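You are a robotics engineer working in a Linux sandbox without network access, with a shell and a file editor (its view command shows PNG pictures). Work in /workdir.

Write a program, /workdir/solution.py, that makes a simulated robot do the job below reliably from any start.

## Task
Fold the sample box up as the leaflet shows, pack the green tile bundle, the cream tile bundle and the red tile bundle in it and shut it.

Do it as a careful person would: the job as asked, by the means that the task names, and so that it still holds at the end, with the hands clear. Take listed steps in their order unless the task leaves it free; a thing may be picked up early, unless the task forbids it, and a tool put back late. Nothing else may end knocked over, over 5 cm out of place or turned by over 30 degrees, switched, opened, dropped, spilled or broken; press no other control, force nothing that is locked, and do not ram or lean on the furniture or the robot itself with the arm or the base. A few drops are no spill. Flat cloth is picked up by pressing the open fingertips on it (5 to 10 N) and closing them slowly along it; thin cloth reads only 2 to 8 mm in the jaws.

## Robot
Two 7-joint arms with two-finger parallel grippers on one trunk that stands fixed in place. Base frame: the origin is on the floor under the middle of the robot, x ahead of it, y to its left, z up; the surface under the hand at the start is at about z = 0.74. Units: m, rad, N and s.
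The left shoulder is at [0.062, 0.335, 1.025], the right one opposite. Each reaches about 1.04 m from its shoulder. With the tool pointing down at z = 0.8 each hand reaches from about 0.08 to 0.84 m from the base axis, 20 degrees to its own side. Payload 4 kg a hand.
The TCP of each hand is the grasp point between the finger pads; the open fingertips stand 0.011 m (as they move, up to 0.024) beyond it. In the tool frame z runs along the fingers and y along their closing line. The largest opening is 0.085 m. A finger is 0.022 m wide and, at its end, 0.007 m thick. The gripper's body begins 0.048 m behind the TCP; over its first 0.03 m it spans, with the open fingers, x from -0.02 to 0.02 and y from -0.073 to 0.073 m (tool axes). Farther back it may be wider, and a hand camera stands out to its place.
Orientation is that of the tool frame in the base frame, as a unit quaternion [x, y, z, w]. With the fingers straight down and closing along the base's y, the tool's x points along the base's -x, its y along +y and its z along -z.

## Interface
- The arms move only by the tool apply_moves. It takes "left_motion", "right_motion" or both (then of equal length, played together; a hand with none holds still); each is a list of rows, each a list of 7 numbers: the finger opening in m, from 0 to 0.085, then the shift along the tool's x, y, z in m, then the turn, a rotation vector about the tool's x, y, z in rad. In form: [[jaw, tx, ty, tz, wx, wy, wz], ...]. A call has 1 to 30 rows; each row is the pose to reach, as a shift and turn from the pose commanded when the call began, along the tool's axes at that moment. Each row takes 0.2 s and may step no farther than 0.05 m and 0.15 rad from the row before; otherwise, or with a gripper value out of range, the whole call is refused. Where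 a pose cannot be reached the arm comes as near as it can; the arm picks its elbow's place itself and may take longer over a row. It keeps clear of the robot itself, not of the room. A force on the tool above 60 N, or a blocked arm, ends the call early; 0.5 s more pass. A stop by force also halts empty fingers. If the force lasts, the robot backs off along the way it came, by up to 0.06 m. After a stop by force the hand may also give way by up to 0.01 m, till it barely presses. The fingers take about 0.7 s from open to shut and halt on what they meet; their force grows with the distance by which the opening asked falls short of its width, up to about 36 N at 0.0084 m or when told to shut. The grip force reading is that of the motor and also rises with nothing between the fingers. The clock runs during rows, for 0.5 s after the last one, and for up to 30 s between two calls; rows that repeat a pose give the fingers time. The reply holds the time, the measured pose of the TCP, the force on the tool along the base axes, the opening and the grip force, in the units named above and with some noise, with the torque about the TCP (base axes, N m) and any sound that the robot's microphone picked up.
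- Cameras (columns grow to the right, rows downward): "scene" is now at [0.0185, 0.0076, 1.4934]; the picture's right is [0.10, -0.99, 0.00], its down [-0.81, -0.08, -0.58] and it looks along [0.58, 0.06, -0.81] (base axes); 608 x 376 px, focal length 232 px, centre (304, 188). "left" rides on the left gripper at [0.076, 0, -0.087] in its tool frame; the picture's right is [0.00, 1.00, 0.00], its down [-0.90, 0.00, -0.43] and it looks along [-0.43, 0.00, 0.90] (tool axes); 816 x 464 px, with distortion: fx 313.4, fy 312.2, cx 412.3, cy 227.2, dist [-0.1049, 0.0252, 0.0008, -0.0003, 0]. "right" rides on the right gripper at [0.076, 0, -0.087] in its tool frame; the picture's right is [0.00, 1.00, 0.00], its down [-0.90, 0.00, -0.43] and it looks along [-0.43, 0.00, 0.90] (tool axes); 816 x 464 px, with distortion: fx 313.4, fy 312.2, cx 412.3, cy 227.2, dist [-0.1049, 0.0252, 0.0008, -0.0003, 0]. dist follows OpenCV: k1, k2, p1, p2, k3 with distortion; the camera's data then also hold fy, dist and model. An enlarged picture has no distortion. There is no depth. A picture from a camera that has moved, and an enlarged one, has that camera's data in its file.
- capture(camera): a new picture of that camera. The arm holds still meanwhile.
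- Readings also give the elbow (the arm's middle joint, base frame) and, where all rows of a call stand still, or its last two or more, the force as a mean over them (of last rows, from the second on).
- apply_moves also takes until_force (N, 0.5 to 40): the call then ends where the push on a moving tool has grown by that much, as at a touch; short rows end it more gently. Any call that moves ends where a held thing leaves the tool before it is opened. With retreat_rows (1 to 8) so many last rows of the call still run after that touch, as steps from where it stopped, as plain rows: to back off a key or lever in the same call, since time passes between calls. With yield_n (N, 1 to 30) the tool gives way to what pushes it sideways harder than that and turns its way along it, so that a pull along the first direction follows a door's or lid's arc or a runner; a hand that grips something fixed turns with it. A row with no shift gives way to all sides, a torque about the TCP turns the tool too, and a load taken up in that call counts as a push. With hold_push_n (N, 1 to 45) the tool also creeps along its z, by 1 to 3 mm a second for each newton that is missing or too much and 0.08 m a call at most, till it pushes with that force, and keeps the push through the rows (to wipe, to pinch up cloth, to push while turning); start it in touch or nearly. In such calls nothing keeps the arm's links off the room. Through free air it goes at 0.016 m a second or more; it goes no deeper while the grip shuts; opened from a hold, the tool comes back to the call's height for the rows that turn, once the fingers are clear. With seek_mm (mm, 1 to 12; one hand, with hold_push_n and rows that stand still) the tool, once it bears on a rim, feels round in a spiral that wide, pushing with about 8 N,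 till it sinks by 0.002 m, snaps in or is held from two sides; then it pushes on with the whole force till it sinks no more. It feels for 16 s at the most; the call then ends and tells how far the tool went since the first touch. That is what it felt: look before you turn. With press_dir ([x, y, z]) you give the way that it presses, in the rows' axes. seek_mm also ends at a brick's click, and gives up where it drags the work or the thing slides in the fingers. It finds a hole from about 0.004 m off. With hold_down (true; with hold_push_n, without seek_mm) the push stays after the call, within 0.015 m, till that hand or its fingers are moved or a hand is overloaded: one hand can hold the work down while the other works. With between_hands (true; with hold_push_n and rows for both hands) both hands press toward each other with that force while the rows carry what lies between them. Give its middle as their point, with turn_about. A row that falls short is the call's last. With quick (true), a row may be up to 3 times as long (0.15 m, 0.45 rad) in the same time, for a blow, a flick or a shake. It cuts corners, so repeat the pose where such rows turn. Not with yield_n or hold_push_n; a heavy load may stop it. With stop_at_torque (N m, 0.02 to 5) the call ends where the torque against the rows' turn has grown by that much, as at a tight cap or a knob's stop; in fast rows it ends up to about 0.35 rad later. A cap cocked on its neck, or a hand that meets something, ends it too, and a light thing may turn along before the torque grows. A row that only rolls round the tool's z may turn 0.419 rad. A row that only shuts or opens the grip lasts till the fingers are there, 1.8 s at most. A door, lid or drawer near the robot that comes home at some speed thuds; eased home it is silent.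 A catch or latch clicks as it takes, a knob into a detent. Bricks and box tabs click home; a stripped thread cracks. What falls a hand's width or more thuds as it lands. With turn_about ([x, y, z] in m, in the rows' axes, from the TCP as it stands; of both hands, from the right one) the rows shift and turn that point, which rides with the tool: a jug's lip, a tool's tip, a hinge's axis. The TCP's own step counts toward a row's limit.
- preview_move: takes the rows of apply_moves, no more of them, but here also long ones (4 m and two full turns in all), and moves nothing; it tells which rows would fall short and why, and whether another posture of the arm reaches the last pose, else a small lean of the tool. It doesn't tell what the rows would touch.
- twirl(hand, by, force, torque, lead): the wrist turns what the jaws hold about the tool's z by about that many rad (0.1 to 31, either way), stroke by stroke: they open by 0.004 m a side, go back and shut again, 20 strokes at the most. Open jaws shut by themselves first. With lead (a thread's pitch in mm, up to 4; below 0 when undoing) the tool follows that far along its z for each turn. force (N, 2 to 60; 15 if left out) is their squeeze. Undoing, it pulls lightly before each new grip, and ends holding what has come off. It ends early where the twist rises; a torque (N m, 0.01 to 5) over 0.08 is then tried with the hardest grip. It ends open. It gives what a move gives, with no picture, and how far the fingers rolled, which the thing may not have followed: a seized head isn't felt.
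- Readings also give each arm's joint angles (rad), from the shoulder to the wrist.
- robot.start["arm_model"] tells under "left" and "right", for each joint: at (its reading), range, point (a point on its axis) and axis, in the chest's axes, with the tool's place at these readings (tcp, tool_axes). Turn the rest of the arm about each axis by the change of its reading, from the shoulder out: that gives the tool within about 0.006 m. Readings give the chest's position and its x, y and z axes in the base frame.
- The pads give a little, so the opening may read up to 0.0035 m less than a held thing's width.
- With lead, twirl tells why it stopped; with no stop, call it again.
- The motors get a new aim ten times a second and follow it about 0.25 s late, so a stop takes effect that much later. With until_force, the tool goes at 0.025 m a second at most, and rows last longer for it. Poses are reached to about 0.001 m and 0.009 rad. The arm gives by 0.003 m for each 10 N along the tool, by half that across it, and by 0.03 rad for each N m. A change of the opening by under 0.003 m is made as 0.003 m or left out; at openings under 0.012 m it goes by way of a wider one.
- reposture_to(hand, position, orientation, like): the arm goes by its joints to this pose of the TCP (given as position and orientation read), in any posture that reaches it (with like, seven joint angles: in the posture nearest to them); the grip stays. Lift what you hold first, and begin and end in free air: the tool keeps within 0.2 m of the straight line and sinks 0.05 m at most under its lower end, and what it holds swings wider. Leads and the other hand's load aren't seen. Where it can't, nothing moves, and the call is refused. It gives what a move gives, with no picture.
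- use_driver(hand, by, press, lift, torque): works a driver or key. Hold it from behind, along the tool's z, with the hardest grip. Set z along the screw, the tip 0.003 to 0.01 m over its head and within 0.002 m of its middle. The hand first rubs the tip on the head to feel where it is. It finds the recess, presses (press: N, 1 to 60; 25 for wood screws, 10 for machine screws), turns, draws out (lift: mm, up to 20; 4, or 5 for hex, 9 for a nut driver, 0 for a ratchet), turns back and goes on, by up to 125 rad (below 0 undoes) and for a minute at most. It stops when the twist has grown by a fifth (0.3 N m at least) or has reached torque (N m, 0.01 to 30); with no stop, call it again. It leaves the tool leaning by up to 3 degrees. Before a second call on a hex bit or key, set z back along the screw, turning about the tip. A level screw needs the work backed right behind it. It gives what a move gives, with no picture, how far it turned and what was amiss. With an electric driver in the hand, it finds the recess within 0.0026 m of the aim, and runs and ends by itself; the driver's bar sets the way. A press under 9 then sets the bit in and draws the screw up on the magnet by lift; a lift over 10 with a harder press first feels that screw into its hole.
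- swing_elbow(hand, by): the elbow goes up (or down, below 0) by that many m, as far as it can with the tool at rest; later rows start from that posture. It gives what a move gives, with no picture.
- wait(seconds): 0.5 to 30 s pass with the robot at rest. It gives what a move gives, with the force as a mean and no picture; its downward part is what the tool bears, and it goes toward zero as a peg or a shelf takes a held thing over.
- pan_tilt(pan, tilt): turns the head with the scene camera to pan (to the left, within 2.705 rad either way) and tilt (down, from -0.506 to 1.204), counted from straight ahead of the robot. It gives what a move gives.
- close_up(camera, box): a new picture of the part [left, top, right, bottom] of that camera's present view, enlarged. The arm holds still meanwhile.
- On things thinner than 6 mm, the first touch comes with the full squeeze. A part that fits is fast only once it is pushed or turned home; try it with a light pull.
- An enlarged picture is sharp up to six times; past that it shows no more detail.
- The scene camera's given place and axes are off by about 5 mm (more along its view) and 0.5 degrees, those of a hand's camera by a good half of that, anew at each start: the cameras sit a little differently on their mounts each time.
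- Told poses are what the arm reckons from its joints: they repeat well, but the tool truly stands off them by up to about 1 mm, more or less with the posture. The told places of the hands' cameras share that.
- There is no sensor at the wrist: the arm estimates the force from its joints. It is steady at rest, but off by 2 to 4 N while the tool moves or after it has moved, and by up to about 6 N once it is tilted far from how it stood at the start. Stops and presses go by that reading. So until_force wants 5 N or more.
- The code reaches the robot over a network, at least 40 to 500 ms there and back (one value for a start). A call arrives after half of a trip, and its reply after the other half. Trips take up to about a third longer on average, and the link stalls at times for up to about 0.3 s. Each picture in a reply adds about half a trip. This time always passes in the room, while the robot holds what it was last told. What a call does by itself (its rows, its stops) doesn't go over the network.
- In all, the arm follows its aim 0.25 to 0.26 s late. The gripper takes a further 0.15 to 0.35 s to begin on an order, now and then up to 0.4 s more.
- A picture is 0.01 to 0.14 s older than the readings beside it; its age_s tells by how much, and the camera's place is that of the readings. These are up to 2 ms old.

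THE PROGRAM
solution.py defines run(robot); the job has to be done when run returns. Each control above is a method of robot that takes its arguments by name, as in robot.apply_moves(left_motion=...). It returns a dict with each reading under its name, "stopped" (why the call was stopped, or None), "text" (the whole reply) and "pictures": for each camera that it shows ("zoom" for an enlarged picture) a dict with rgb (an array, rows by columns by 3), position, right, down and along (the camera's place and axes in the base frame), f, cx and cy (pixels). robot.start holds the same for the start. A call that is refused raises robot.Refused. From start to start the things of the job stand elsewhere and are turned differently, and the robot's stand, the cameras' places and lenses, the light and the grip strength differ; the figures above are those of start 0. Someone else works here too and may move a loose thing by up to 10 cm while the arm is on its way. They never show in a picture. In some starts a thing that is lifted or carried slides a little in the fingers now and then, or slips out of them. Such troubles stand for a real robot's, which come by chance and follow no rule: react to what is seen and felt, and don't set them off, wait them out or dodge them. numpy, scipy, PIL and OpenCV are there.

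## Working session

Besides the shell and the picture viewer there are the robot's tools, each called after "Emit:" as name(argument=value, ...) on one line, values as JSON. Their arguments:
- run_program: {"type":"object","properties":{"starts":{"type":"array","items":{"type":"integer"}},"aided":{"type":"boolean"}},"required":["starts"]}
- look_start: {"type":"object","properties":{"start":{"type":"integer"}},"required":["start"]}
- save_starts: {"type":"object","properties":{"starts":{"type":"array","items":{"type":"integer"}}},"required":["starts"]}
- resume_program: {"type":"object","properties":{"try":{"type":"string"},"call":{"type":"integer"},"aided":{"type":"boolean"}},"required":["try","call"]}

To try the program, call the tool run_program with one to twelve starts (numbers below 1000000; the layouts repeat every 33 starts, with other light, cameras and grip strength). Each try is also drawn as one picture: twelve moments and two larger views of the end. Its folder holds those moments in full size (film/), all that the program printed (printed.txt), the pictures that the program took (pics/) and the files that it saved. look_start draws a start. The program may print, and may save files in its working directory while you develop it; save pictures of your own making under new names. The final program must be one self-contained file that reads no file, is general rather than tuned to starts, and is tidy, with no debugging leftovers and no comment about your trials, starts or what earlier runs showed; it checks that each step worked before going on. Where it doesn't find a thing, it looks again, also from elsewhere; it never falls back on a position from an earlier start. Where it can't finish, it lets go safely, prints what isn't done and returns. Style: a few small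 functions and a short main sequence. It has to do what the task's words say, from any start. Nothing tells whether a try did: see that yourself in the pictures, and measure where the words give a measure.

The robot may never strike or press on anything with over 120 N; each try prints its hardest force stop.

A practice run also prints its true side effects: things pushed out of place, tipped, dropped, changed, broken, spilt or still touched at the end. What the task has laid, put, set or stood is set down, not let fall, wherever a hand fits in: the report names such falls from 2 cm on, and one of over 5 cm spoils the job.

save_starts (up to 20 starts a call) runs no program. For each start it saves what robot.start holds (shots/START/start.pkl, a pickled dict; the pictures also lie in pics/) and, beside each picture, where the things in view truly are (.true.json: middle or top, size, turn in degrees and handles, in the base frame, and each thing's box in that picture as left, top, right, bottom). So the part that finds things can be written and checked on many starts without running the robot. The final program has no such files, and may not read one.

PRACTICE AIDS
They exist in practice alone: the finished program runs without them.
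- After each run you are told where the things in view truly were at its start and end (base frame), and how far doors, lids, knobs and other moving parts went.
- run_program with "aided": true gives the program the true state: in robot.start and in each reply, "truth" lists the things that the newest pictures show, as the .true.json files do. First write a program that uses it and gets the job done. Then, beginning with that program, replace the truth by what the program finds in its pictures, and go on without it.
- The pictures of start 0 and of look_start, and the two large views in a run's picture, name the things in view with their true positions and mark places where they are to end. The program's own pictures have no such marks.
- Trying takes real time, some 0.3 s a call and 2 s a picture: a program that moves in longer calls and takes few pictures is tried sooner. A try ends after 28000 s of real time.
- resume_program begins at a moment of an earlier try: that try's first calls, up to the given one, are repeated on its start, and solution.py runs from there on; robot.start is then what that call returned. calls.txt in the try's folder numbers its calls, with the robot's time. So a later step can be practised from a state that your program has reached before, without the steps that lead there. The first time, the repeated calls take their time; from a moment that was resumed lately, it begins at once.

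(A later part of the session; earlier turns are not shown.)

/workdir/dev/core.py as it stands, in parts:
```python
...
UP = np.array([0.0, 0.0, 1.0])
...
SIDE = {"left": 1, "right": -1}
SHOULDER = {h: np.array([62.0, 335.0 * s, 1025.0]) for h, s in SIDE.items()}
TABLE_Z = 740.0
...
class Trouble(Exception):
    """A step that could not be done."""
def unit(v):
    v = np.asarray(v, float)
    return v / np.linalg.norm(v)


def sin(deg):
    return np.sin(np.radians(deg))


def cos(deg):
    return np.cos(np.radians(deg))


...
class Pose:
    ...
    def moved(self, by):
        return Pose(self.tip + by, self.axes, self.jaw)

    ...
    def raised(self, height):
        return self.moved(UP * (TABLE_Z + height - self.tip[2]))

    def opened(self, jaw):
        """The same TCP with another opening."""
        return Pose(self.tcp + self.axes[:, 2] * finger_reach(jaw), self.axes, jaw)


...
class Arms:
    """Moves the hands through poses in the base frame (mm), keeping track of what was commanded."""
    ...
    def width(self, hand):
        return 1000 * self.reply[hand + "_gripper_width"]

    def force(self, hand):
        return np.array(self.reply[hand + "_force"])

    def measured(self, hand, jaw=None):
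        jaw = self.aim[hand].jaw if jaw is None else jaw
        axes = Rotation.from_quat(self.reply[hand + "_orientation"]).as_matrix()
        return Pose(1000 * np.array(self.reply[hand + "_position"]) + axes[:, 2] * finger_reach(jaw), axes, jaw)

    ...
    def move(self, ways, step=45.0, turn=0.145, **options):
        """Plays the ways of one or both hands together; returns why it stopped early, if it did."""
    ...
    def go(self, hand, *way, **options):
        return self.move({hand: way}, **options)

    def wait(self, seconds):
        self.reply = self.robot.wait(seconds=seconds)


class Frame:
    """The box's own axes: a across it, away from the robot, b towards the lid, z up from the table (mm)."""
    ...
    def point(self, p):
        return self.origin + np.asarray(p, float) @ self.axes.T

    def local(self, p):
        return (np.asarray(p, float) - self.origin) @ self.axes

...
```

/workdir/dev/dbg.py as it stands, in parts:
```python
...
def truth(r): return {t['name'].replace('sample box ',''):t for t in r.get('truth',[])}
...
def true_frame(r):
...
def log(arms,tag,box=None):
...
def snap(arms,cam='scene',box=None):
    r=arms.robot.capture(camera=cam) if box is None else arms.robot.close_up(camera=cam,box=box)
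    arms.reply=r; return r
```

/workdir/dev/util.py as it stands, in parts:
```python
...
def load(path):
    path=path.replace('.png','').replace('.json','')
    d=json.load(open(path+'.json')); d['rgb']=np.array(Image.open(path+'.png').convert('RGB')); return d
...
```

View /workdir/runs/017_start7/film.png

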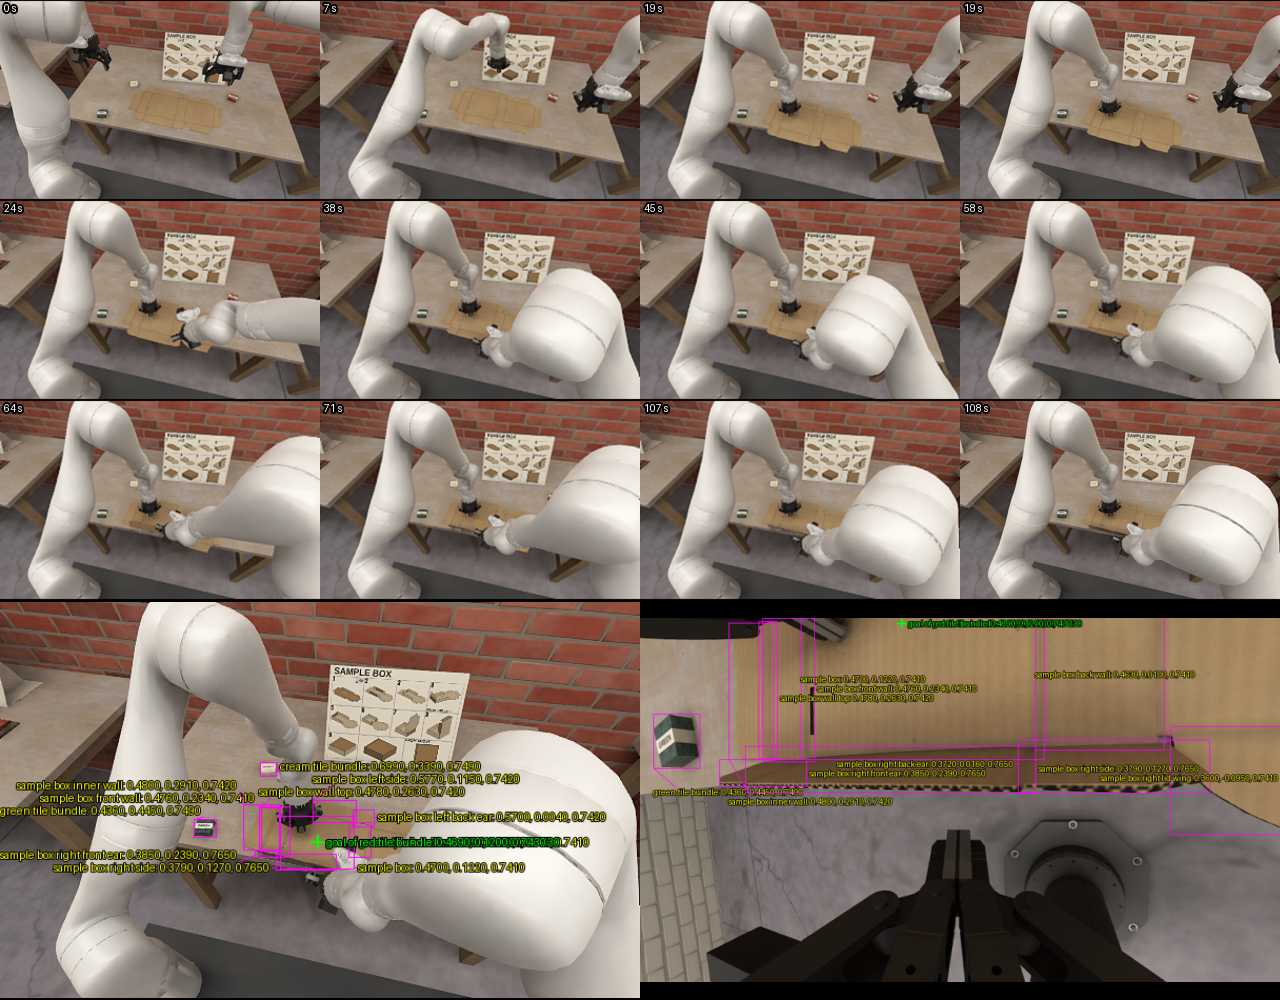

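```bash
cd /workdir; ls runs/002_start0/pics runs/003_start0/pics; cat runs/017_start7/solution.py | head -150; ls /tmp/*.png
```

```text
runs/002_start0/pics:
000_left.json
000_left.png
000_right.json
000_right.png
000_scene.json
000_scene.png
001_zoom.json
001_zoom.png
002_zoom.json
002_zoom.png

runs/003_start0/pics:
000_left.json
000_left.png
000_right.json
000_right.png
000_scene.json
000_scene.png
002_zoom.json
002_zoom.png
003_zoom.json
003_zoom.png
004_zoom.json
004_zoom.png
005_zoom.json
005_zoom.png
006_zoom.json
006_zoom.png
007_zoom.json
007_zoom.png
008_zoom.json
008_zoom.png
009_zoom.json
009_zoom.png
010_zoom.json
010_zoom.png
import numpy as np, cv2, json, time
from scipy.spatial.transform import Rotation as Rot, Slerp
np.set_printoptions(precision=4, suppress=True, linewidth=200)
Z = np.array([0,0,1.0])
def unit(v):
    v=np.asarray(v,float); return v/np.linalg.norm(v)
def rot(axis,deg): return Rot.from_rotvec(unit(axis)*np.radians(deg)).as_matrix()
def frame(z,x):
    z=unit(z); x=np.asarray(x,float); x=unit(x-z*(x@z)); return np.column_stack([x,np.cross(z,x),z])
DOWN=np.diag([1.0,-1,-1])
def split(h,R):
    ax=np.cross(-Z,R[:,2]); n=np.linalg.norm(ax); t=ax*(np.arctan2(n,-R[2,2])/n if n>1e-9 else 0)
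    x=Rot.from_rotvec(-t).apply(R[:,0]); mid=0.45 if h=='right' else 0.12
    return np.array([t[0],t[1],(np.arctan2(x[1],x[0])-mid+np.pi)%(2*np.pi)-np.pi+mid])
def join(a): return (Rot.from_rotvec([a[0],a[1],0])*Rot.from_rotvec([0,0,a[2]])).as_matrix()@DOWN
class Rig:
    def __init__(s,robot):
        s.robot=robot; s.last=robot.start; s.cmd={}; s.jaw={}
        for h in('left','right'):
            s.sync(h); s.jaw[h]=min(0.085,max(0,s.last[h+'_gripper_width']))
    def pose(s,h): return np.array(s.last[h+'_position']),Rot.from_quat(s.last[h+'_orientation']).as_matrix()
    def sync(s,h): s.cmd[h]=s.pose(h)
    def force(s,h): return np.array(s.last[h+'_force'])
    def dense(s,h,way,step,turn):
        p,R=s.cmd[h]; j=s.jaw[h]; out=[]
        for w in way:
            q,Q=np.asarray(w[0],float),w[1]; k=w[2] if len(w)>2 else j
            a,b=split(h,R),split(h,Q)
            n=max(1,int(np.ceil(max(np.linalg.norm(q-p)/step,np.linalg.norm(b-a)*1.05/turn)-1e-6)))
            for i in range(1,n+1):
                out.append((p+(q-p)*i/n,join(a+(b-a)*i/n),k))
            p,R,j=q,Q,k
        return out
    def move(s,left=None,right=None,step=0.04,turn=0.13,**kw):
        ways={h:s.dense(h,w,step,turn) for h,w in(('left',left),('right',right)) if w}
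        n=max(len(w) for w in ways.values())
        for w in ways.values(): w+= [w[-1]]*(n-len(w))
        i=0
        while i<n:
            m=min(n,i+20 if n-i>30 else n)
            # keep each call's total turn below pi
            for h,w in ways.items():
                for k in range(i,m):
                    if Rot.from_matrix(s.cmd[h][1].T@w[k][1]).magnitude()>2.6: m=max(i+1,k); break
            args={}
            for h,w in ways.items():
                p,R=s.cmd[h]
                args[h+'_motion']=[[float(j),*map(float,R.T@(q-p)),*map(float,Rot.from_matrix(R.T@Q).as_rotvec())] for q,Q,j in w[i:m]]
            s.last=s.robot.apply_moves(**args,**kw)
            for h,w in ways.items():
                s.cmd[h]=w[m-1][:2]; s.jaw[h]=w[m-1][2]
                p,R=s.pose(h); e=np.linalg.norm(p-s.cmd[h][0]); a=Rot.from_matrix(R.T@s.cmd[h][1]).magnitude()
                if s.last['stopped'] or 'hold_push_n' in kw or (e>0.012 or a>0.1) and 'out of reach' in s.last['text']:
                    if not s.last['stopped'] and 'hold_push_n' not in kw: print('  SHORT',h,round(e,4),round(a,3), s.notes())
                    s.sync(h)
            if s.last['stopped']:
                (None if 'as much as was asked' in s.last['stopped'] else print('  stopped:',s.last['stopped'][:150])); return s.last['stopped']
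            i=m
    def notes(s):
        keys=('time_s','left_','right_','chest','head')
        return [l for l in s.last['text'].split('\n') if not l.startswith(keys)]
    def go(s,h,*way,**kw): return s.move(**{h:list(way)},**kw)
    def look(s,cam,box=None):
        r=s.robot.capture(camera=cam) if box is None else s.robot.close_up(camera=cam,box=[int(b) for b in box])
        s.seen=r
        return r['pictures'][cam if box is None else 'zoom']
def truth(r):
    return {t['name'].replace('sample box ',''):t for t in r.get('truth',[])}
def angles(r):
    return {k:t['now'] for k,t in truth(r).items() if 'now' in t}
def tipTo(p,R,off=(0,0,0.024)): return (np.asarray(p)-R@np.asarray(off),R)
SH={'right side':'RS','left side':'LS','front wall':'FW','wall top':'WT','inner wall':'IW','back wall':'BW','lid':'LID','lid flap':'FL','right lid wing':'RW','left lid wing':'LW','right front ear':'RFE','left front ear':'LFE','right back ear':'RBE','left back ear':'LBE'}
def ang(r): return ' '.join(f'{SH[k]}={v:.0f}' for k,v in sorted(angles(r).items()) if abs(v)>0.6)
class Box:
    def __init__(s,g): s.g=g; s.update(g.last)
    def update(s,r=None):
        T=truth(r or s.g.last); b=T['sample box']; s.o=np.array([*b['centre'][:2],0.74]); a=b['yaw']
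        ds=[(np.array(T[k]['pivot'][:2])-s.o[:2],y) for k,y in(('back wall',0.0865),('front wall',-0.0865)) if k in T]
        s.yaw=a; s.B=rot(Z,a); return s
    def W(s,x,y,z): return s.o+s.B@[x,y,z]
    def tip(s,h,off=(0,0,0.024)):
        p,R=s.g.pose(h); return np.round(1000*s.B.T@(p+R@off-s.o),1)
    def R(s,z,x): return frame(s.B@z,s.B@x)
def pose(r):
    b=truth(r).get('sample box'); return b and (b['centre'],b['yaw'],b['tilt'])
def run(robot):
    g=Rig(robot); b=Box(g); W=b.W
    R=frame([0.3,-0.1,-1],[1,0,0])
    g.move(right=[([0.45,-0.3,1.0],g.cmd['right'][1],0)],left=[(*tipTo(W(-0.15,0.06,0.15),R),0)])
    g.go('left',tipTo(W(-0.155,0.06,0.01),R),tipTo(W(-0.155,0.06,0.002),R))
    R=frame([0,0,-1],[1,0,0])
    g.go('left',tipTo(W(-0.155,0.06,0.0),R))
    g.go('left',tipTo([0.465+0.1328+0.011,W(-0.15,0.06,0)[1],0.7395],R),step=0.01);  print(pose(g.last),g.force('left'))
    g.go('left',(g.cmd['left'][0]+[0.005,0,0.04],R)); b.update()
    RL=b.R([0,0,-1],[-1,-0.5,0])
    g.go('left',(*tipTo(W(-0.01,-0.05,0.06),RL),0),tipTo(W(-0.01,-0.05,0.008),RL))
    g.go('left',tipTo(W(-0.01,-0.05,0.002),RL),tipTo(W(-0.004,-0.052,-0.010),RL),step=0.004); print(b.tip('left'),g.force('left'))
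    g.look('scene'); b.update()
    RR=b.R([-0.4,-0.4,-1],[-1,0,0]); off=(0.011,0,0.024)
    g.go('right',tipTo(W(0.16,0.05,0.1),RR,off),tipTo(W(0.145,0.05,-0.015),RR,off))
    def at(a):
        ar=np.radians(a); k=min(1,a/60)
        # tip point: 15 mm below the edge at first, on the underside later
        r=0.0515-0.012*k; d=0.015*(1-k)+0.0015
        return tipTo(W(0.0815+r*np.cos(ar)+d*np.sin(ar)-0.0075*(1-k),0.05,0.0015+r*np.sin(ar)-d*np.cos(ar)),RR,off)
    a0=0
    for a in(0,10,20,30,45,60,75,90,105,120,135):
        g.go('right',*[at(x) for x in np.linspace(a0,a,5)],at(a),at(a)); s=ang(g.last); f=g.force('right'); t=b.tip('right',off)
        a0=max(0,a-50)
        g.go('right',*[at(x) for x in np.linspace(a,a0,5)],at(a0),at(a0)); print(a,t,s,f,'  back',ang(g.last),g.force('right'),pose(g.last)[0])
    g.go('right',at(30))
    g.look('scene',[230,120,400,280]); print(ang(g.seen))
    g.last=robot.wait(seconds=30); print(ang(g.last))
/tmp/a.png
/tmp/b.png
/tmp/c.png
/tmp/sheet.png
```

View /workdir/runs/002_start0/pics/001_zoom.png

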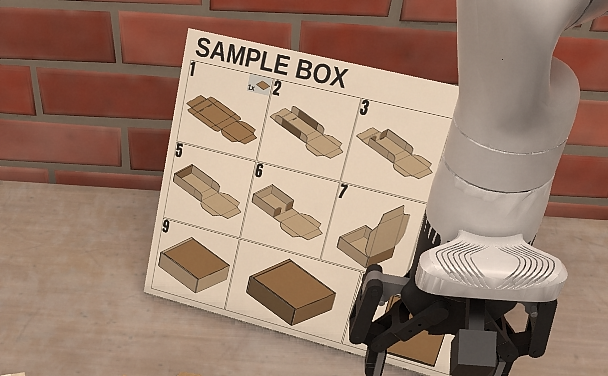

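View /workdir/runs/003_start0/pics/002_zoom.png

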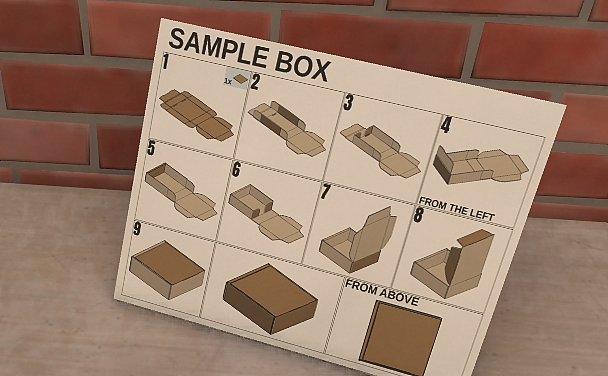

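```bash
cd /workdir; cat > dev/layouts.py <<'E'
import json,glob,numpy as np,cv2
EDGE=[336,421,428,433,384,421,430,388,423,428,426,430,427,436,374,330,376,334,428,350]
half=[(78,-193),(80,-141),(122,-141),(131,-121),(132.8,-83),(132.8,83),(131,121),(122,141),(78.5,141),(89.5,146.5),(109.5,166.5),(122,191.5),(122,280),(77,295),(73,300.6),(61,344)]
OUT=np.array(half+[(-a,b) for a,b in half[::-1]],float)
def things(s):
    T={}
    for f in glob.glob(f'/workdir/shots/{s}/pics/*.true.json'):
        for t in json.load(open(f))['things']: T[t['name']]=t
    return T
def pose(s):
    b=things(s)['sample box']; return np.array(b['centre'][:2])*1000,np.radians(b['yaw'])
def outline(c,h):
    R=np.array([[np.cos(h),-np.sin(h)],[np.sin(h),np.cos(h)]]); return c+OUT@R.T
if __name__=='__main__':
  ims=[]
  for s in range(20):
    im=np.full((190,320,3),255,np.uint8); px=lambda P:np.round(np.stack([160-np.asarray(P)[...,1]/4,190-(np.asarray(P)[...,0]-250)/4],-1)).astype(np.int32)
    c,h=pose(s); cv2.fillPoly(im,[px(outline(c,h))],(140,190,220))
    ls=1 if np.cos(h)>0 else -1
    cv2.polylines(im,[px(outline(np.array([EDGE[s]+90,-70*ls]),0 if ls>0 else np.pi))],True,(0,0,0))
    cv2.line(im,tuple(px([EDGE[s],640])),tuple(px([EDGE[s],-640])),(120,120,120))
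    for n,t in things(s).items():
        col={'g':(0,160,0),'c':(0,200,220),'r':(0,0,220)}.get(n[0]) if 'tile' in n else ((200,0,0) if 'leaf' in n else None)
        if col is None or 'centre' not in t or 'goal' in n: continue
        a=np.radians(t['yaw']); R=np.array([[np.cos(a),-np.sin(a)],[np.sin(a),np.cos(a)]])
        cv2.fillPoly(im,[px(np.array(t['centre'][:2])*1000+(np.array([[1,1],[1,-1],[-1,-1],[-1,1]])*np.array(t['size'][:2])*500)@R.T)],col)
    cv2.putText(im,str(s),(3,15),0,0.5,(0,0,0)); cv2.rectangle(im,(0,0),(319,189),(0,0,0)); ims.append(im)
  cv2.imwrite('/tmp/a.png',np.vstack([np.hstack(ims[i:i+4]) for i in range(0,20,4)]))
E
python dev/layouts.py
```

```text
(no output)
```

View /tmp/a.png

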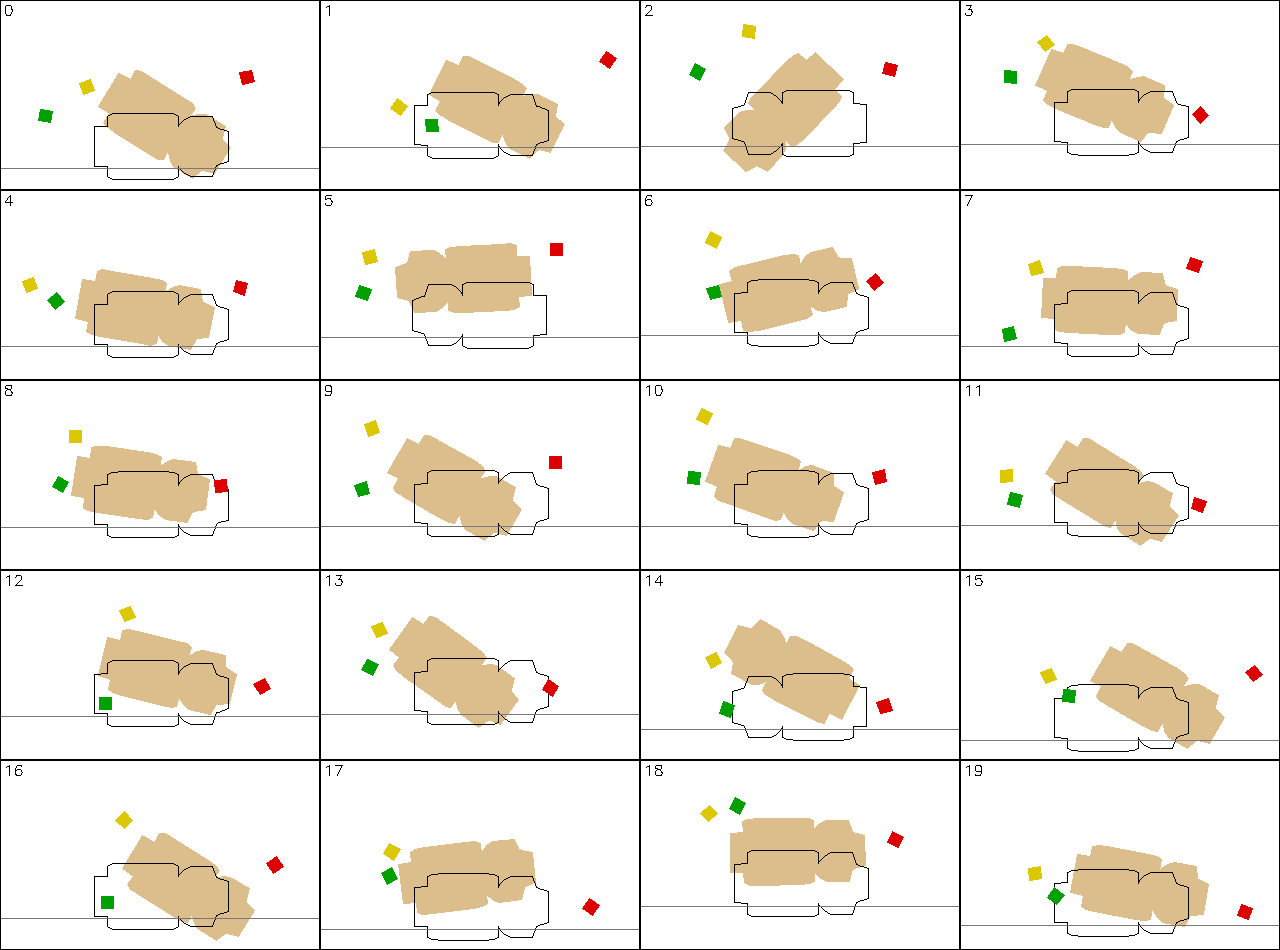

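```bash
cd /workdir; cat > dev/fold.py <<'E'


# The blank, in mm from the middle of its floor, to the middle of the card's thickness.
A, B = np.eye(3)[:2]
HALF = 1.4
SIDE_HINGE, EAR_HINGE, END_HINGE = 81.5, 83.2, 86.5
WALL, EAR = 51.3, 58.0


def hands(box):
    """The hand at the front wall's end of the blank and the one at the lid's end."""
    return ("right", "left") if box.lid_side > 0 else ("left", "right")


def rising(out, angle):
    """The way a panel points that lay along `out` and has been folded up by an angle."""
    return out * cos(angle) + UP * sin(angle)


def lift_clear(arms, *names, height=110.0):
    arms.move({hand: [arms.aim[hand].raised(max(height, arms.aim[hand].tip[2] - TABLE_Z))] for hand in names})


def slide_blank(arms, start, goal, sides):
    """Takes the flat blank from one place to another with a fingertip in a corner at each end."""
    def fingers(box, gap, z):
        front, back = hands(box)
        return {front: box.pose([sides[0] * (89 + gap), -153 - gap, z], camera=B),
                back: box.pose([sides[1] * (86 + gap), 305 + gap, z], camera=-B)}

    def through(*places, **options):
        arms.move({hand: [fingers(*place)[hand] for place in places] for hand in SIDE}, **options)

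    through((start, 16, 70), (start, 16, 8))
    through((start, 16, -0.7), (start, 0, -0.7), step=6)
    through(*[(Frame(*(start.place + k * (goal.place - start.place))), 0, -0.7) for k in np.linspace(0.1, 1, 10)], step=8)
    through((goal, 6, 0), (goal, 8, 70), step=25)


def press(arms, hand, box, spot, along=-UP, camera=A, depth=12.0):
    """Holds the card down with a fingertip; the arm gives outwards under load, so it aims inwards."""
    touch = box.pose([*spot, 2 * HALF], along, camera)
    arms.go(hand, touch.raised(max(80.0, arms.aim[hand].tip[2] - TABLE_Z)), touch.raised(10))
    inwards = unit((SHOULDER[hand] - touch.tip) * [1, 1, 0])
    arms.go(hand, touch, touch.moved(depth * (0.37 * inwards - UP)), step=4)


def release(arms, hand, height=90.0):
    here = arms.measured(hand)
    arms.go(hand, here.moved(2 * UP), step=5)
    arms.go(hand, here.raised(height))


def ramp(box, out, edge, angle, lean):
    """A slanting finger whose flank carries a panel's edge, and whose tip pushes the panel once that is steep."""
    along = unit(-0.42 * out - lean * B - UP)
    flank = unit(-out - along * np.dot(-out, along))
    tip = edge - 14 * rising(out, max(angle, 67)) + HALF * rising(out, angle - 90)
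    return box.pose(tip - 11 * flank, along, A)


def side_ramp(box, side, angle):
    out = side * A
    return ramp(box, out, out * SIDE_HINGE + 50 * B + HALF * UP + WALL * rising(out, angle), angle, 0.4)


def start_far_side(arms, box):
    """Holds the far side down and lifts the rest of the blank, so that the far side stays raised a little."""
    front, back = hands(box)
    press(arms, front, box, (104, -30), camera=unit(A - 0.5 * B))
    log(arms, 'pressed')

    def lifting(angle):
        edge = A * SIDE_HINGE + 50 * B + HALF * UP + 2 * SIDE_HINGE * rising(-A, angle) + WALL * rising(-A, 1.27 * angle)
        return ramp(box, -A, edge, 1.27 * angle, 0.4)

    ready = lifting(0).moved(box.axes @ (-14 * A))
    arms.go(back, ready.raised(100), ready)
    arms.go(back, lifting(0), step=5)
    for a in (0,10,20,30,40):
        arms.go(back, *map(lifting, np.linspace(a + 2.5, a + 10, 4))); log(arms, f'lift{a+10}')
    arms.wait(3)
    arms.go(back, *map(lifting, np.linspace(47, 8, 14)))
    log(arms, 'down')
    release(arms, front)
    arms.go(back, lifting(0), ready, step=8)
    log(arms, 'released')


def fold_side(arms, box, side, start):
    back = hands(box)[1]
    first = side_ramp(box, side, start)
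    ready = first.moved(box.axes @ (14 * side * A))
    if np.linalg.norm(ready.tip - arms.aim[back].tip) > 30:
        lift_clear(arms, back)
        arms.go(back, ready.raised(110), ready.raised(30))
    arms.go(back, ready, first, step=6)
    arms.go(back, *[side_ramp(box, side, angle) for angle in np.arange(start + 4, 139, 4)])
    log(arms, 'over')
    arms.wait(15)
    arms.go(back, *[side_ramp(box, side, angle) for angle in np.arange(130, 59, -10)])
    lift_clear(arms, back)
    log(arms, 'side')


def fold_sides(arms, box):
    front, back = hands(box)
    start_far_side(arms, box)
    press(arms, front, box, (0, -50), camera=unit(A - 0.5 * B))
    fold_side(arms, box, -1, 0)
    fold_side(arms, box, 1, 14)
    release(arms, front, 110)
E
cat > dev/m1.py <<'E'
def run(robot):
    arms=Arms(robot); box=true_frame(robot.start); log(arms,'start')
    goal=Frame(388+90,-70*box.lid_side,box.lid_side*np.pi/2)
    mid=Frame(box.place[0],*goal.place[1:])
    slide_blank(arms,box,mid,(1,-1)); log(arms,'mid'); print(mid.place)
    slide_blank(arms,mid,goal,(1,1)); log(arms,'goal'); print(goal.place)
    fold_sides(arms,goal); snap(arms); log(arms,'end')
E
cat > dev/b.sh <<'E'
#!/bin/bash
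cd /workdir/dev; cat core.py dbg.py fold.py $@ > ../solution.py; python -m py_compile ../solution.py
E
chmod +x dev/b.sh; dev/b.sh m1.py
```

```text
(no output)
```

Emit:
run_program(starts=[7], aided=true)

```text
start 7: the program crashed; ended at 130 s after 42 calls; force stops 0; side effects: none; picture: runs/019_start7/film.png
truly, at the start (base frame, m): sample box middle [0.57, 0.118, 0.741], turned 177.0 degrees; green tile bundle middle [0.436, 0.445, 0.749], turned -169.0 degrees; sample box inside top [0.57, 0.116, 0.743], turned 177.0 degrees; cream tile bundle middle [0.699, 0.339, 0.749], turned 15.0 degrees; red tile bundle middle [0.713, -0.296, 0.749], turned 161.0 degrees; sample box lid middle [0.558, -0.101, 0.741], turned to 0.0 degrees (shut 90.0, open 0.0); sample box right lid wing middle [0.461, -0.099, 0.741], turned to 0.0 degrees (shut 90.0, open 0.0); sample box lid flap middle [0.552, -0.204, 0.741], turned to 0.0 degrees (shut 90.0, open 0.0); sample box left lid wing middle [0.654, -0.11, 0.741], turned to 0.0 degrees (shut 90.0, open 0.0); sample box back wall middle [0.564, 0.006, 0.741], turned to -0.0 degrees (shut 90.0, open 0.0); sample box right back ear middle [0.457, 0.012, 0.741], turned to 0.0 degrees (shut 90.0, open 0.0); sample box left back ear middle [0.671, 0.0, 0.741], turned to 0.0 degrees (shut 90.0, open 0.0); sample box inner wall middle [0.579, 0.287, 0.741], turned to -0.0 degrees (shut 90.0, open 0.0); sample box right front ear middle [0.469, 0.236, 0.741], turned to -0.0 degrees (shut 90.0, open 0.0); sample box wall top middle [0.578, 0.259, 0.741], turned to -0.0 degrees (shut 90.0, open 0.0); sample box front wall middle [0.576, 0.23, 0.741], turned to -0.0 degrees (shut 90.0, open 0.0)
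truly, at the end (base frame, m): sample box middle [0.483, 0.07, 0.741], turned 180.0 degrees; green tile bundle middle [0.436, 0.445, 0.749], turned -169.0 degrees; sample box inside top [0.483, 0.069, 0.743], turned 180.0 degrees; cream tile bundle middle [0.699, 0.339, 0.749], turned 15.0 degrees; red tile bundle middle [0.713, -0.296, 0.749], turned 161.0 degrees; sample box left side middle [0.59, 0.07, 0.742], turned to 0.0 degrees (shut 90.0, open 0.0); sample box left back ear middle [0.589, -0.042, 0.742], turned to 0.0 degrees (shut 90.0, open 0.0); sample box right side middle [0.395, 0.071, 0.766], turned to 75.8 degrees (shut 90.0, open 0.0); sample box front wall middle [0.483, 0.183, 0.742], turned to 0.0 degrees (shut 90.0, open 0.0); sample box right front ear middle [0.395, 0.183, 0.766], turned to 0.1 degrees (shut 90.0, open 0.0); sample box wall top middle [0.483, 0.212, 0.742], turned to -0.0 degrees (shut 90.0, open 0.0); sample box inner wall middle [0.483, 0.24, 0.742], turned to 0.0 degrees (shut 90.0, open 0.0); sample box left front ear middle [0.59, 0.182, 0.742], turned to 0.1 degrees (shut 90.0, open 0.0); sample box back wall middle [0.482, -0.042, 0.742], turned to 0.0 degrees (shut 90.0, open 0.0); sample box left lid wing middle [0.578, -0.153, 0.742], turned to 0.1 degrees (shut 90.0, open 0.0); sample box right back ear middle [0.394, -0.041, 0.766], turned to 0.1 degrees (shut 90.0, open 0.0)
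truly, parts that move: sample box lid turns from 90 (shut) to 0 (open) degrees: 0 at the start, 0 to 0 on the way, -0 at the end; sample box right lid wing turns from 90 (shut) to 0 (open) degrees: 0 at the start, 0 to 0.2 on the way, 0.2 at the end; sample box lid flap turns from 90 (shut) to 0 (open) degrees: 0 at the start, 0 to 0 on the way, 0 at the end; sample box left lid wing turns from 90 (shut) to 0 (open) degrees: 0 at the start, 0 to 0.1 on the way, 0.1 at the end; sample box back wall turns from 90 (shut) to 0 (open) degrees: -0 at the start, -0.1 to -0 on the way, 0 at the end; sample box right back ear turns from 90 (shut) to 0 (open) degrees: 0 at the start, 0 to 0.1 on the way, 0.1 at the end; sample box left back ear turns from 90 (shut) to 0 (open) degrees: 0 at the start, 0 to 0.1 on the way, 0 at the end; sample box inner wall turns from 90 (shut) to 0 (open) degrees: -0 at the start, -0 to -0 on the way, 0 at the end
0 start:  @(570,118,-93.3) Fl[0 0 0] Fr[0 0 0]
15 mid:  @(572,71,-90.9) Fl[0 0 0] Fr[ 0  0 -1]
[570.   70.   -1.6]
26 goal:  @(483,71,-90.5) Fl[ 0  0 -1] Fr[ 0 -1  0]
[478.   70.   -1.6]
32 pressed:  @(483,71,-90.3) Fl[ 0  1 15] Fr[0 0 0]
39 lift10:  @(483,71,-90.3) Fl[ 0  1 15] Fr[ 2  0 -1]
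40 lift20:  @(483,71,-90.3) Fl[ 0  1 15] Fr[ 2 -1  0]
42 lift30:  @(483,71,-90.3) Fl[ 0  1 15] Fr[ 0 -2  0]
44 lift40:  @(483,71,-90.3) Fl[ 0  1 15] Fr[-2 -1  1]
46 lift50:  @(483,71,-90.3) Fl[ 0  1 15] Fr[ 0  0 -2]
53 down:  @(483,71,-90.5) Fl[ 0  1 16] Fr[2 0 0]
58 released:  @(481,70,-90.8) Fl[-1 -1  0] Fr[ 3 -1  1]
73 over: RS=127 @(483,70,-90.3) Fl[ 1  0 19] Fr[-1 -1  6]
92 side: RS=76 @(483,70,-90.3) Fl[ 0  0 20] Fr[0 0 1]
108 over: RS=76 @(483,70,-90.3) Fl[ 0  0 20] Fr[1 0 1]
127 side: RS=76 @(483,70,-90.3) Fl[ 0  0 19] Fr[1 0 0]
Traceback (most recent call last):
  File "solution.py", line 336, in run
    fold_sides(arms,goal); snap(arms); log(arms,'end')
                                       ~~~^^^^^^^^^^^^
  File "solution.py", line 207, in log
    r=arms.reply; T=truth(r); s=f"{r['time_s']:.0f} {tag}: {ang(r)}"
                                   ~^^^^^^^^^^
KeyError: 'time_s'
```

```bash
cd /workdir; python - <<'E'
import re
s=open('dev/dbg.py').read()
s=s.replace("    arms.reply=r; return r","    arms.reply=dict(arms.reply,truth=r.get('truth',[])); return r")
open('dev/dbg.py','w').write(s)
s=open('dev/fold.py').read()
s=s.replace("(89 + gap), -153","(85.5 + gap), -153").replace("(86 + gap), 305","(80 + gap), 305")
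s=s.replace('''    tip = edge - 14 * rising(out, max(angle, 67)) + HALF * rising(out, angle - 90)
''','''    tip = edge - 16 * rising(out, max(angle, 67)) - 2.5 * rising(out, angle)
''')
s=s.replace('''    ready = lifting(0).moved(box.axes @ (-14 * A))
    arms.go(back, ready.raised(100), ready)
    arms.go(back, lifting(0), step=5)
''','''    ready = lifting(0).moved(box.axes @ (-16 * A))
    arms.go(back, ready.raised(100), ready)
    box = box.shifted(A * (feel(arms, back, lifting(0), box.axes @ A) + 2.5))
    print(box.place)
''')
s=s.replace('''    log(arms, 'released')
''','''    log(arms, 'released')
    return box
''').replace('''    start_far_side(arms, box)
    press''','''    box = start_far_side(arms, box)
    press''').replace('''    release(arms, front, 110)
''','''    release(arms, front, 110)
    return box
''')
s=s.replace('''def ramp(''','''def feel(arms, hand, pose, way, reach=14.0):
    """Goes to a pose and on along a way till something holds the finger back; returns how far it got."""
    for beyond in np.arange(1.0, reach, 3.0):
        arms.go(hand, pose.moved(beyond * way), step=5)
        got = np.dot(arms.measured(hand).tip - pose.tip, way)
        print('feel',beyond,round(got,2),arms.force(hand))
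        if got < beyond - 2.0:
            return got
    raise Trouble("the card is not where it should be")


def ramp(''')
s=s.replace("np.arange(start + 4, 139, 4)","np.arange(start + 4, 145, 4)")
open('dev/fold.py','w').write(s)
s=open('dev/core.py').read()
s=s.replace('''    def local(self, p):''','''    def shifted(self, by):
        return Frame(*self.point(by)[:2], self.place[2])

    def local(self, p):''')
open('dev/core.py','w').write(s)
E
dev/b.sh m1.py
```

```text
(no output)
```

Emit:
run_program(starts=[7], aided=true)

```text
start 7: the program ran to its end; ended at 131 s after 42 calls; force stops 0; side effects: none; picture: runs/020_start7/film.png
truly, at the start (base frame, m): sample box middle [0.57, 0.118, 0.741], turned 177.0 degrees; green tile bundle middle [0.436, 0.445, 0.749], turned -169.0 degrees; sample box inside top [0.57, 0.116, 0.743], turned 177.0 degrees; cream tile bundle middle [0.699, 0.339, 0.749], turned 15.0 degrees; red tile bundle middle [0.713, -0.296, 0.749], turned 161.0 degrees; sample box lid middle [0.558, -0.101, 0.741], turned to 0.0 degrees (shut 90.0, open 0.0); sample box right lid wing middle [0.461, -0.099, 0.741], turned to 0.0 degrees (shut 90.0, open 0.0); sample box lid flap middle [0.552, -0.204, 0.741], turned to 0.0 degrees (shut 90.0, open 0.0); sample box left lid wing middle [0.654, -0.11, 0.741], turned to 0.0 degrees (shut 90.0, open 0.0); sample box back wall middle [0.564, 0.006, 0.741], turned to -0.0 degrees (shut 90.0, open 0.0); sample box right back ear middle [0.457, 0.012, 0.741], turned to 0.0 degrees (shut 90.0, open 0.0); sample box left back ear middle [0.671, 0.0, 0.741], turned to 0.0 degrees (shut 90.0, open 0.0); sample box inner wall middle [0.579, 0.287, 0.741], turned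 to -0.0 degrees (shut 90.0, open 0.0); sample box right front ear middle [0.469, 0.236, 0.741], turned to -0.0 degrees (shut 90.0, open 0.0); sample box wall top middle [0.578, 0.259, 0.741], turned to -0.0 degrees (shut 90.0, open 0.0); sample box front wall middle [0.576, 0.23, 0.741], turned to -0.0 degrees (shut 90.0, open 0.0)
truly, at the end (base frame, m): sample box middle [0.491, 0.071, 0.741], turned 179.0 degrees; green tile bundle middle [0.436, 0.445, 0.749], turned -169.0 degrees; sample box inside top [0.491, 0.069, 0.743], turned 179.0 degrees; cream tile bundle middle [0.699, 0.339, 0.749], turned 15.0 degrees; red tile bundle middle [0.713, -0.296, 0.749], turned 161.0 degrees; sample box left side middle [0.598, 0.07, 0.746], turned to 9.8 degrees (shut 90.0, open 0.0); sample box left back ear middle [0.596, -0.042, 0.746], turned to 0.1 degrees (shut 90.0, open 0.0); sample box front wall middle [0.492, 0.183, 0.742], turned to 0.5 degrees (shut 90.0, open 0.0); sample box wall top middle [0.493, 0.212, 0.742], turned to -0.0 degrees (shut 90.0, open 0.0); sample box right side middle [0.384, 0.072, 0.742], turned to 0.9 degrees (shut 90.0, open 0.0); sample box right front ear middle [0.385, 0.185, 0.742], turned to 0.1 degrees (shut 90.0, open 0.0); sample box back wall middle [0.49, -0.041, 0.741], turned to 0.0 degrees (shut 90.0, open 0.0); sample box inner wall middle [0.493, 0.241, 0.742], turned to 0.0 degrees (shut 90.0, open 0.0); sample box left front ear middle [0.599, 0.182, 0.746], turned to 1.1 degrees (shut 90.0, open 0.0); sample box left lid wing middle [0.585, -0.153, 0.742], turned to 1.3 degrees (shut 90.0, open 0.0); sample box right back ear middle [0.383, -0.04, 0.742], turned to -0.0 degrees (shut 90.0, open 0.0)
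truly, parts that move: sample box lid turns from 90 (shut) to 0 (open) degrees: 0 at the start, 0 to 0 on the way, -0 at the end; sample box right lid wing turns from 90 (shut) to 0 (open) degrees: 0 at the start, 0 to 0.2 on the way, 0.2 at the end; sample box lid flap turns from 90 (shut) to 0 (open) degrees: 0 at the start, 0 to 0 on the way, 0 at the end; sample box left lid wing turns from 90 (shut) to 0 (open) degrees: 0 at the start, 0 to 1.3 on the way, 1.3 at the end; sample box back wall turns from 90 (shut) to 0 (open) degrees: -0 at the start, -0 to 14.8 on the way, 0 at the end; sample box right back ear turns from 90 (shut) to 0 (open) degrees: 0 at the start, -0.1 to 0 on the way, -0 at the end; sample box left back ear turns from 90 (shut) to 0 (open) degrees: 0 at the start, 0 to 0.1 on the way, 0.1 at the end; sample box inner wall turns from 90 (shut) to 0 (open) degrees: -0 at the start, -0 to -0 on the way, 0 at the end
0 start:  @(570,118,-93.3) Fl[0 0 0] Fr[0 0 0]
15 mid:  @(572,70,-90.2) Fl[ 0 -1  0] Fr[ 0 -1 -1]
[570.   70.   -1.6]
26 goal:  @(478,72,-90.9) Fl[0 0 0] Fr[ 0 -1  0]
[478.   70.   -1.6]
32 pressed:  @(478,72,-90.9) Fl[ 0  1 15] Fr[ 0 -1  0]
feel 1.0 -2.65 [-5.8  0.2 -0.5]
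[477.8  70.   -1.6]
39 lift10: BW=3 LS=10 RS=3 @(480,72,-90.7) tilt 10 Fl[ 0  0 14] Fr[-2 -1 -1]
41 lift20: BW=6 LS=20 RS=4 @(483,72,-90.9) tilt 20 Fl[ 0  0 15] Fr[-2 -2 -1]
42 lift30: BW=9 LS=30 RS=5 @(490,71,-90.6) tilt 31 Fl[ 0  0 15] Fr[-2 -2  0]
44 lift40: BW=13 LS=41 RS=6 @(499,71,-90.6) tilt 41 Fl[ 0  0 15] Fr[-4 -1  0]
46 lift50: BW=15 FW=2 LS=50 RS=7 @(509,72,-91.5) tilt 51 Fl[ 0  1 17] Fr[-2  1 -2]
53 down: BW=3 FW=2 LS=15 @(481,71,-90.5) tilt 15 Fl[-1  0 15] Fr[2 0 1]
57 released: LS=20 @(491,71,-90.7) Fl[-1  0  1] Fr[1 1 1]
72 over: LS=20 @(491,71,-90.7) Fl[-1  0 20] Fr[2 0 2]
92 side: LS=20 @(491,71,-90.7) Fl[ 0  0 20] Fr[1 0 2]
108 over: LS=10 @(491,71,-90.7) Fl[ 0  0 20] Fr[1 1 1]
127 side: LS=10 @(491,71,-90.7) Fl[ 0  0 20] Fr[ 2 -1  0]
130 end: LS=10 @(491,71,-90.7) Fl[-1 -1  0] Fr[ 1 -1  1]
```

```bash
cd /workdir; python - <<'E'
s=open('dev/fold.py').read()
s=s.replace('''    for a in (0,10,20,30,40):
        arms.go(back, *map(lifting, np.linspace(a + 2.5, a + 10, 4))); log(arms, f'lift{a+10}')
    arms.wait(3)
    arms.go(back, *map(lifting, np.linspace(47, 8, 14)))
    log(arms, 'down')
    release(arms, front)
    arms.go(back, lifting(0), ready, step=8)
''','''    arms.go(back, *map(lifting, np.arange(2.5, 56, 2.5)))
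    log(arms, 'up')
    arms.wait(4)
    arms.go(back, *map(lifting, np.arange(52, 7, -4)), lifting(4).moved(box.axes @ (-8 * A)), ready.moved(box.axes @ (-6 * A)))
    log(arms, 'down')
    release(arms, front)
''')
s=s.replace('''    here = arms.measured(hand)
    arms.go(hand, here.moved(2 * UP), step=5)
    arms.go(hand, here.raised(height))
''','''    here = arms.measured(hand)
    arms.go(hand, here.moved(2 * UP), here.moved(10 * UP), step=3)
    arms.go(hand, here.raised(height))
''')
s=s.replace('''    arms.go(back, ready, first, step=6)
''','''    arms.go(back, ready)
    if side < 0:
        box = box.shifted(A * (feel(arms, back, first.moved(box.axes @ (-6 * A)), box.axes @ A, 28) - 3.5))
    arms.go(back, side_ramp(box, side, start), step=6)
''').replace('''    log(arms, 'side')
''','''    log(arms, 'side')
    return box
''').replace("    fold_side(arms, box, -1, 0)","    box = fold_side(arms, box, -1, 0)").replace("(14 * side * A)","(20 * side * A)")
s+='''

def hold_side(arms, box):
    """Takes the near side between the fingers, which stands it upright and holds the box."""
    back = hands(box)[1]
    around = box.pose([-SIDE_HINGE - 5, 50, 20], camera=B, jaw=56)
    arms.go(back, around.raised(110), around)
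    grip = box.pose([-SIDE_HINGE, 50, 16], camera=B)
    arms.go(back, grip.opened(40), grip.opened(24), grip.opened(12), grip, grip, grip)
    arms.go(back, grip.moved(-2 * UP))
    log(arms, f"held {arms.width(back):.1f}")
    return grip


def fold_ear(arms, box, side, end, give):
    """Pushes an ear round past its place, since it springs back by about half."""
    hand = hands(box)[end > 0]
    out, ahead = side * A, end * B

    def pushing(angle, away=0.0):
        along = ahead * cos(angle) - out * sin(angle)
        normal = out * cos(angle) + ahead * sin(angle)
        half = 11 * abs(normal @ A) + 12.5 * abs(normal @ B) + HALF
        hinge = out * (SIDE_HINGE + give * np.interp(angle, [0, 60, 150], [0.4, 0.2, 1])) + ahead * EAR_HINGE
        return box.pose(hinge + 38 * along + (half + away) * normal + 22 * UP, unit(-0.25 * ahead - UP), A)

    arms.go(hand, pushing(0, 14).raised(100), pushing(0, 14))
    arms.go(hand, *map(pushing, np.arange(0, 171, 10)))
    log(arms, 'ear over')
    arms.wait(10)
    log(arms, 'ear over')
    arms.go(hand, *map(pushing, np.arange(160, 79, -20)), pushing(70, 6))
    lift_clear(arms, hand, height=100)
    log(arms, 'ear')


def between(box, outer, inner):
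    """The hand whose fingertips are at two points (b, z) of the box's middle plane."""
    gap = np.subtract(inner, outer)
    return box.pose([0, *np.add(inner, outer) / 2], [0, gap[1], -gap[0]], A, np.linalg.norm(gap))


def fold_front(arms, box, grip):
    """Raises the front wall and rolls the inner wall over it, till its tabs are in their slots."""
    front, back = hands(box)
    slant = unit(B - UP)
    arms.go(back, grip.moved(38 * UP), step=8)
    log(arms, 'lifted')
    under = box.pose([-10, -176, 12], slant, A)
    arms.go(front, under.moved(box.axes @ [0, -45, 90]), under.moved(box.axes @ [0, -45, 0]))
    arms.go(front, under, step=10)
    arms.go(back, grip.moved(-2 * UP), step=6)
    log(arms, 'lowered')

    def raising(b, z, tilt, jaw):
        across = np.array([cos(tilt), sin(tilt)])
        return between(box, np.array([b, z]) - max(jaw, 0.01) * across, [b, z])

    for place in [(-164, 30, 45, 0), (-148, 50, 50, 0), (-128, 66, 58, 30), (-106, 73, 62, 52), (-84, 73, 62, 54), (-62, 66, 56, 52)]:
        arms.go(front, raising(*place), step=6); log(arms, str(place))
    for droop in range(0, 91, 15):
        inner = np.array([-79.6, 52.5]) + 33 * np.array([cos(droop), -sin(droop)]) + HALF * np.array([sin(droop), cos(droop)])
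        arms.go(front, between(box, [-87.9, min(22, inner[1])], inner), step=4); log(arms, f"droop{droop} w{arms.width(front):.1f}")
    shut = arms.aim[front].opened(0)
    arms.go(front, shut, shut, shut); log(arms, f"shut w{arms.width(front):.1f}")
    arms.wait(3)
    arms.go(front, shut.opened(50)); log(arms, "open")
'''
open('dev/fold.py','w').write(s)
E
cat > dev/m2.py <<'E'
def run(robot):
    arms=Arms(robot); box=true_frame(robot.start); log(arms,'start')
    goal=Frame(388+90,-70*box.lid_side,box.lid_side*np.pi/2)
    mid=Frame(box.place[0],*goal.place[1:])
    slide_blank(arms,box,mid,(1,-1))
    slide_blank(arms,mid,goal,(1,1)); log(arms,'goal')
    box=fold_sides(arms,goal); print(box.place); log(arms,'end')
    T=truth(arms.reply)
    if min(T['left side']['now'],T['right side']['now'])<60: return
    grip=hold_side(arms,box)
    fold_ear(arms,box,-1,-1,0); fold_ear(arms,box,1,-1,14); snap(arms,'scene',[230,130,400,270])
    fold_front(arms,box,grip)
E
dev/b.sh m2.py
```

```text
(no output)
```

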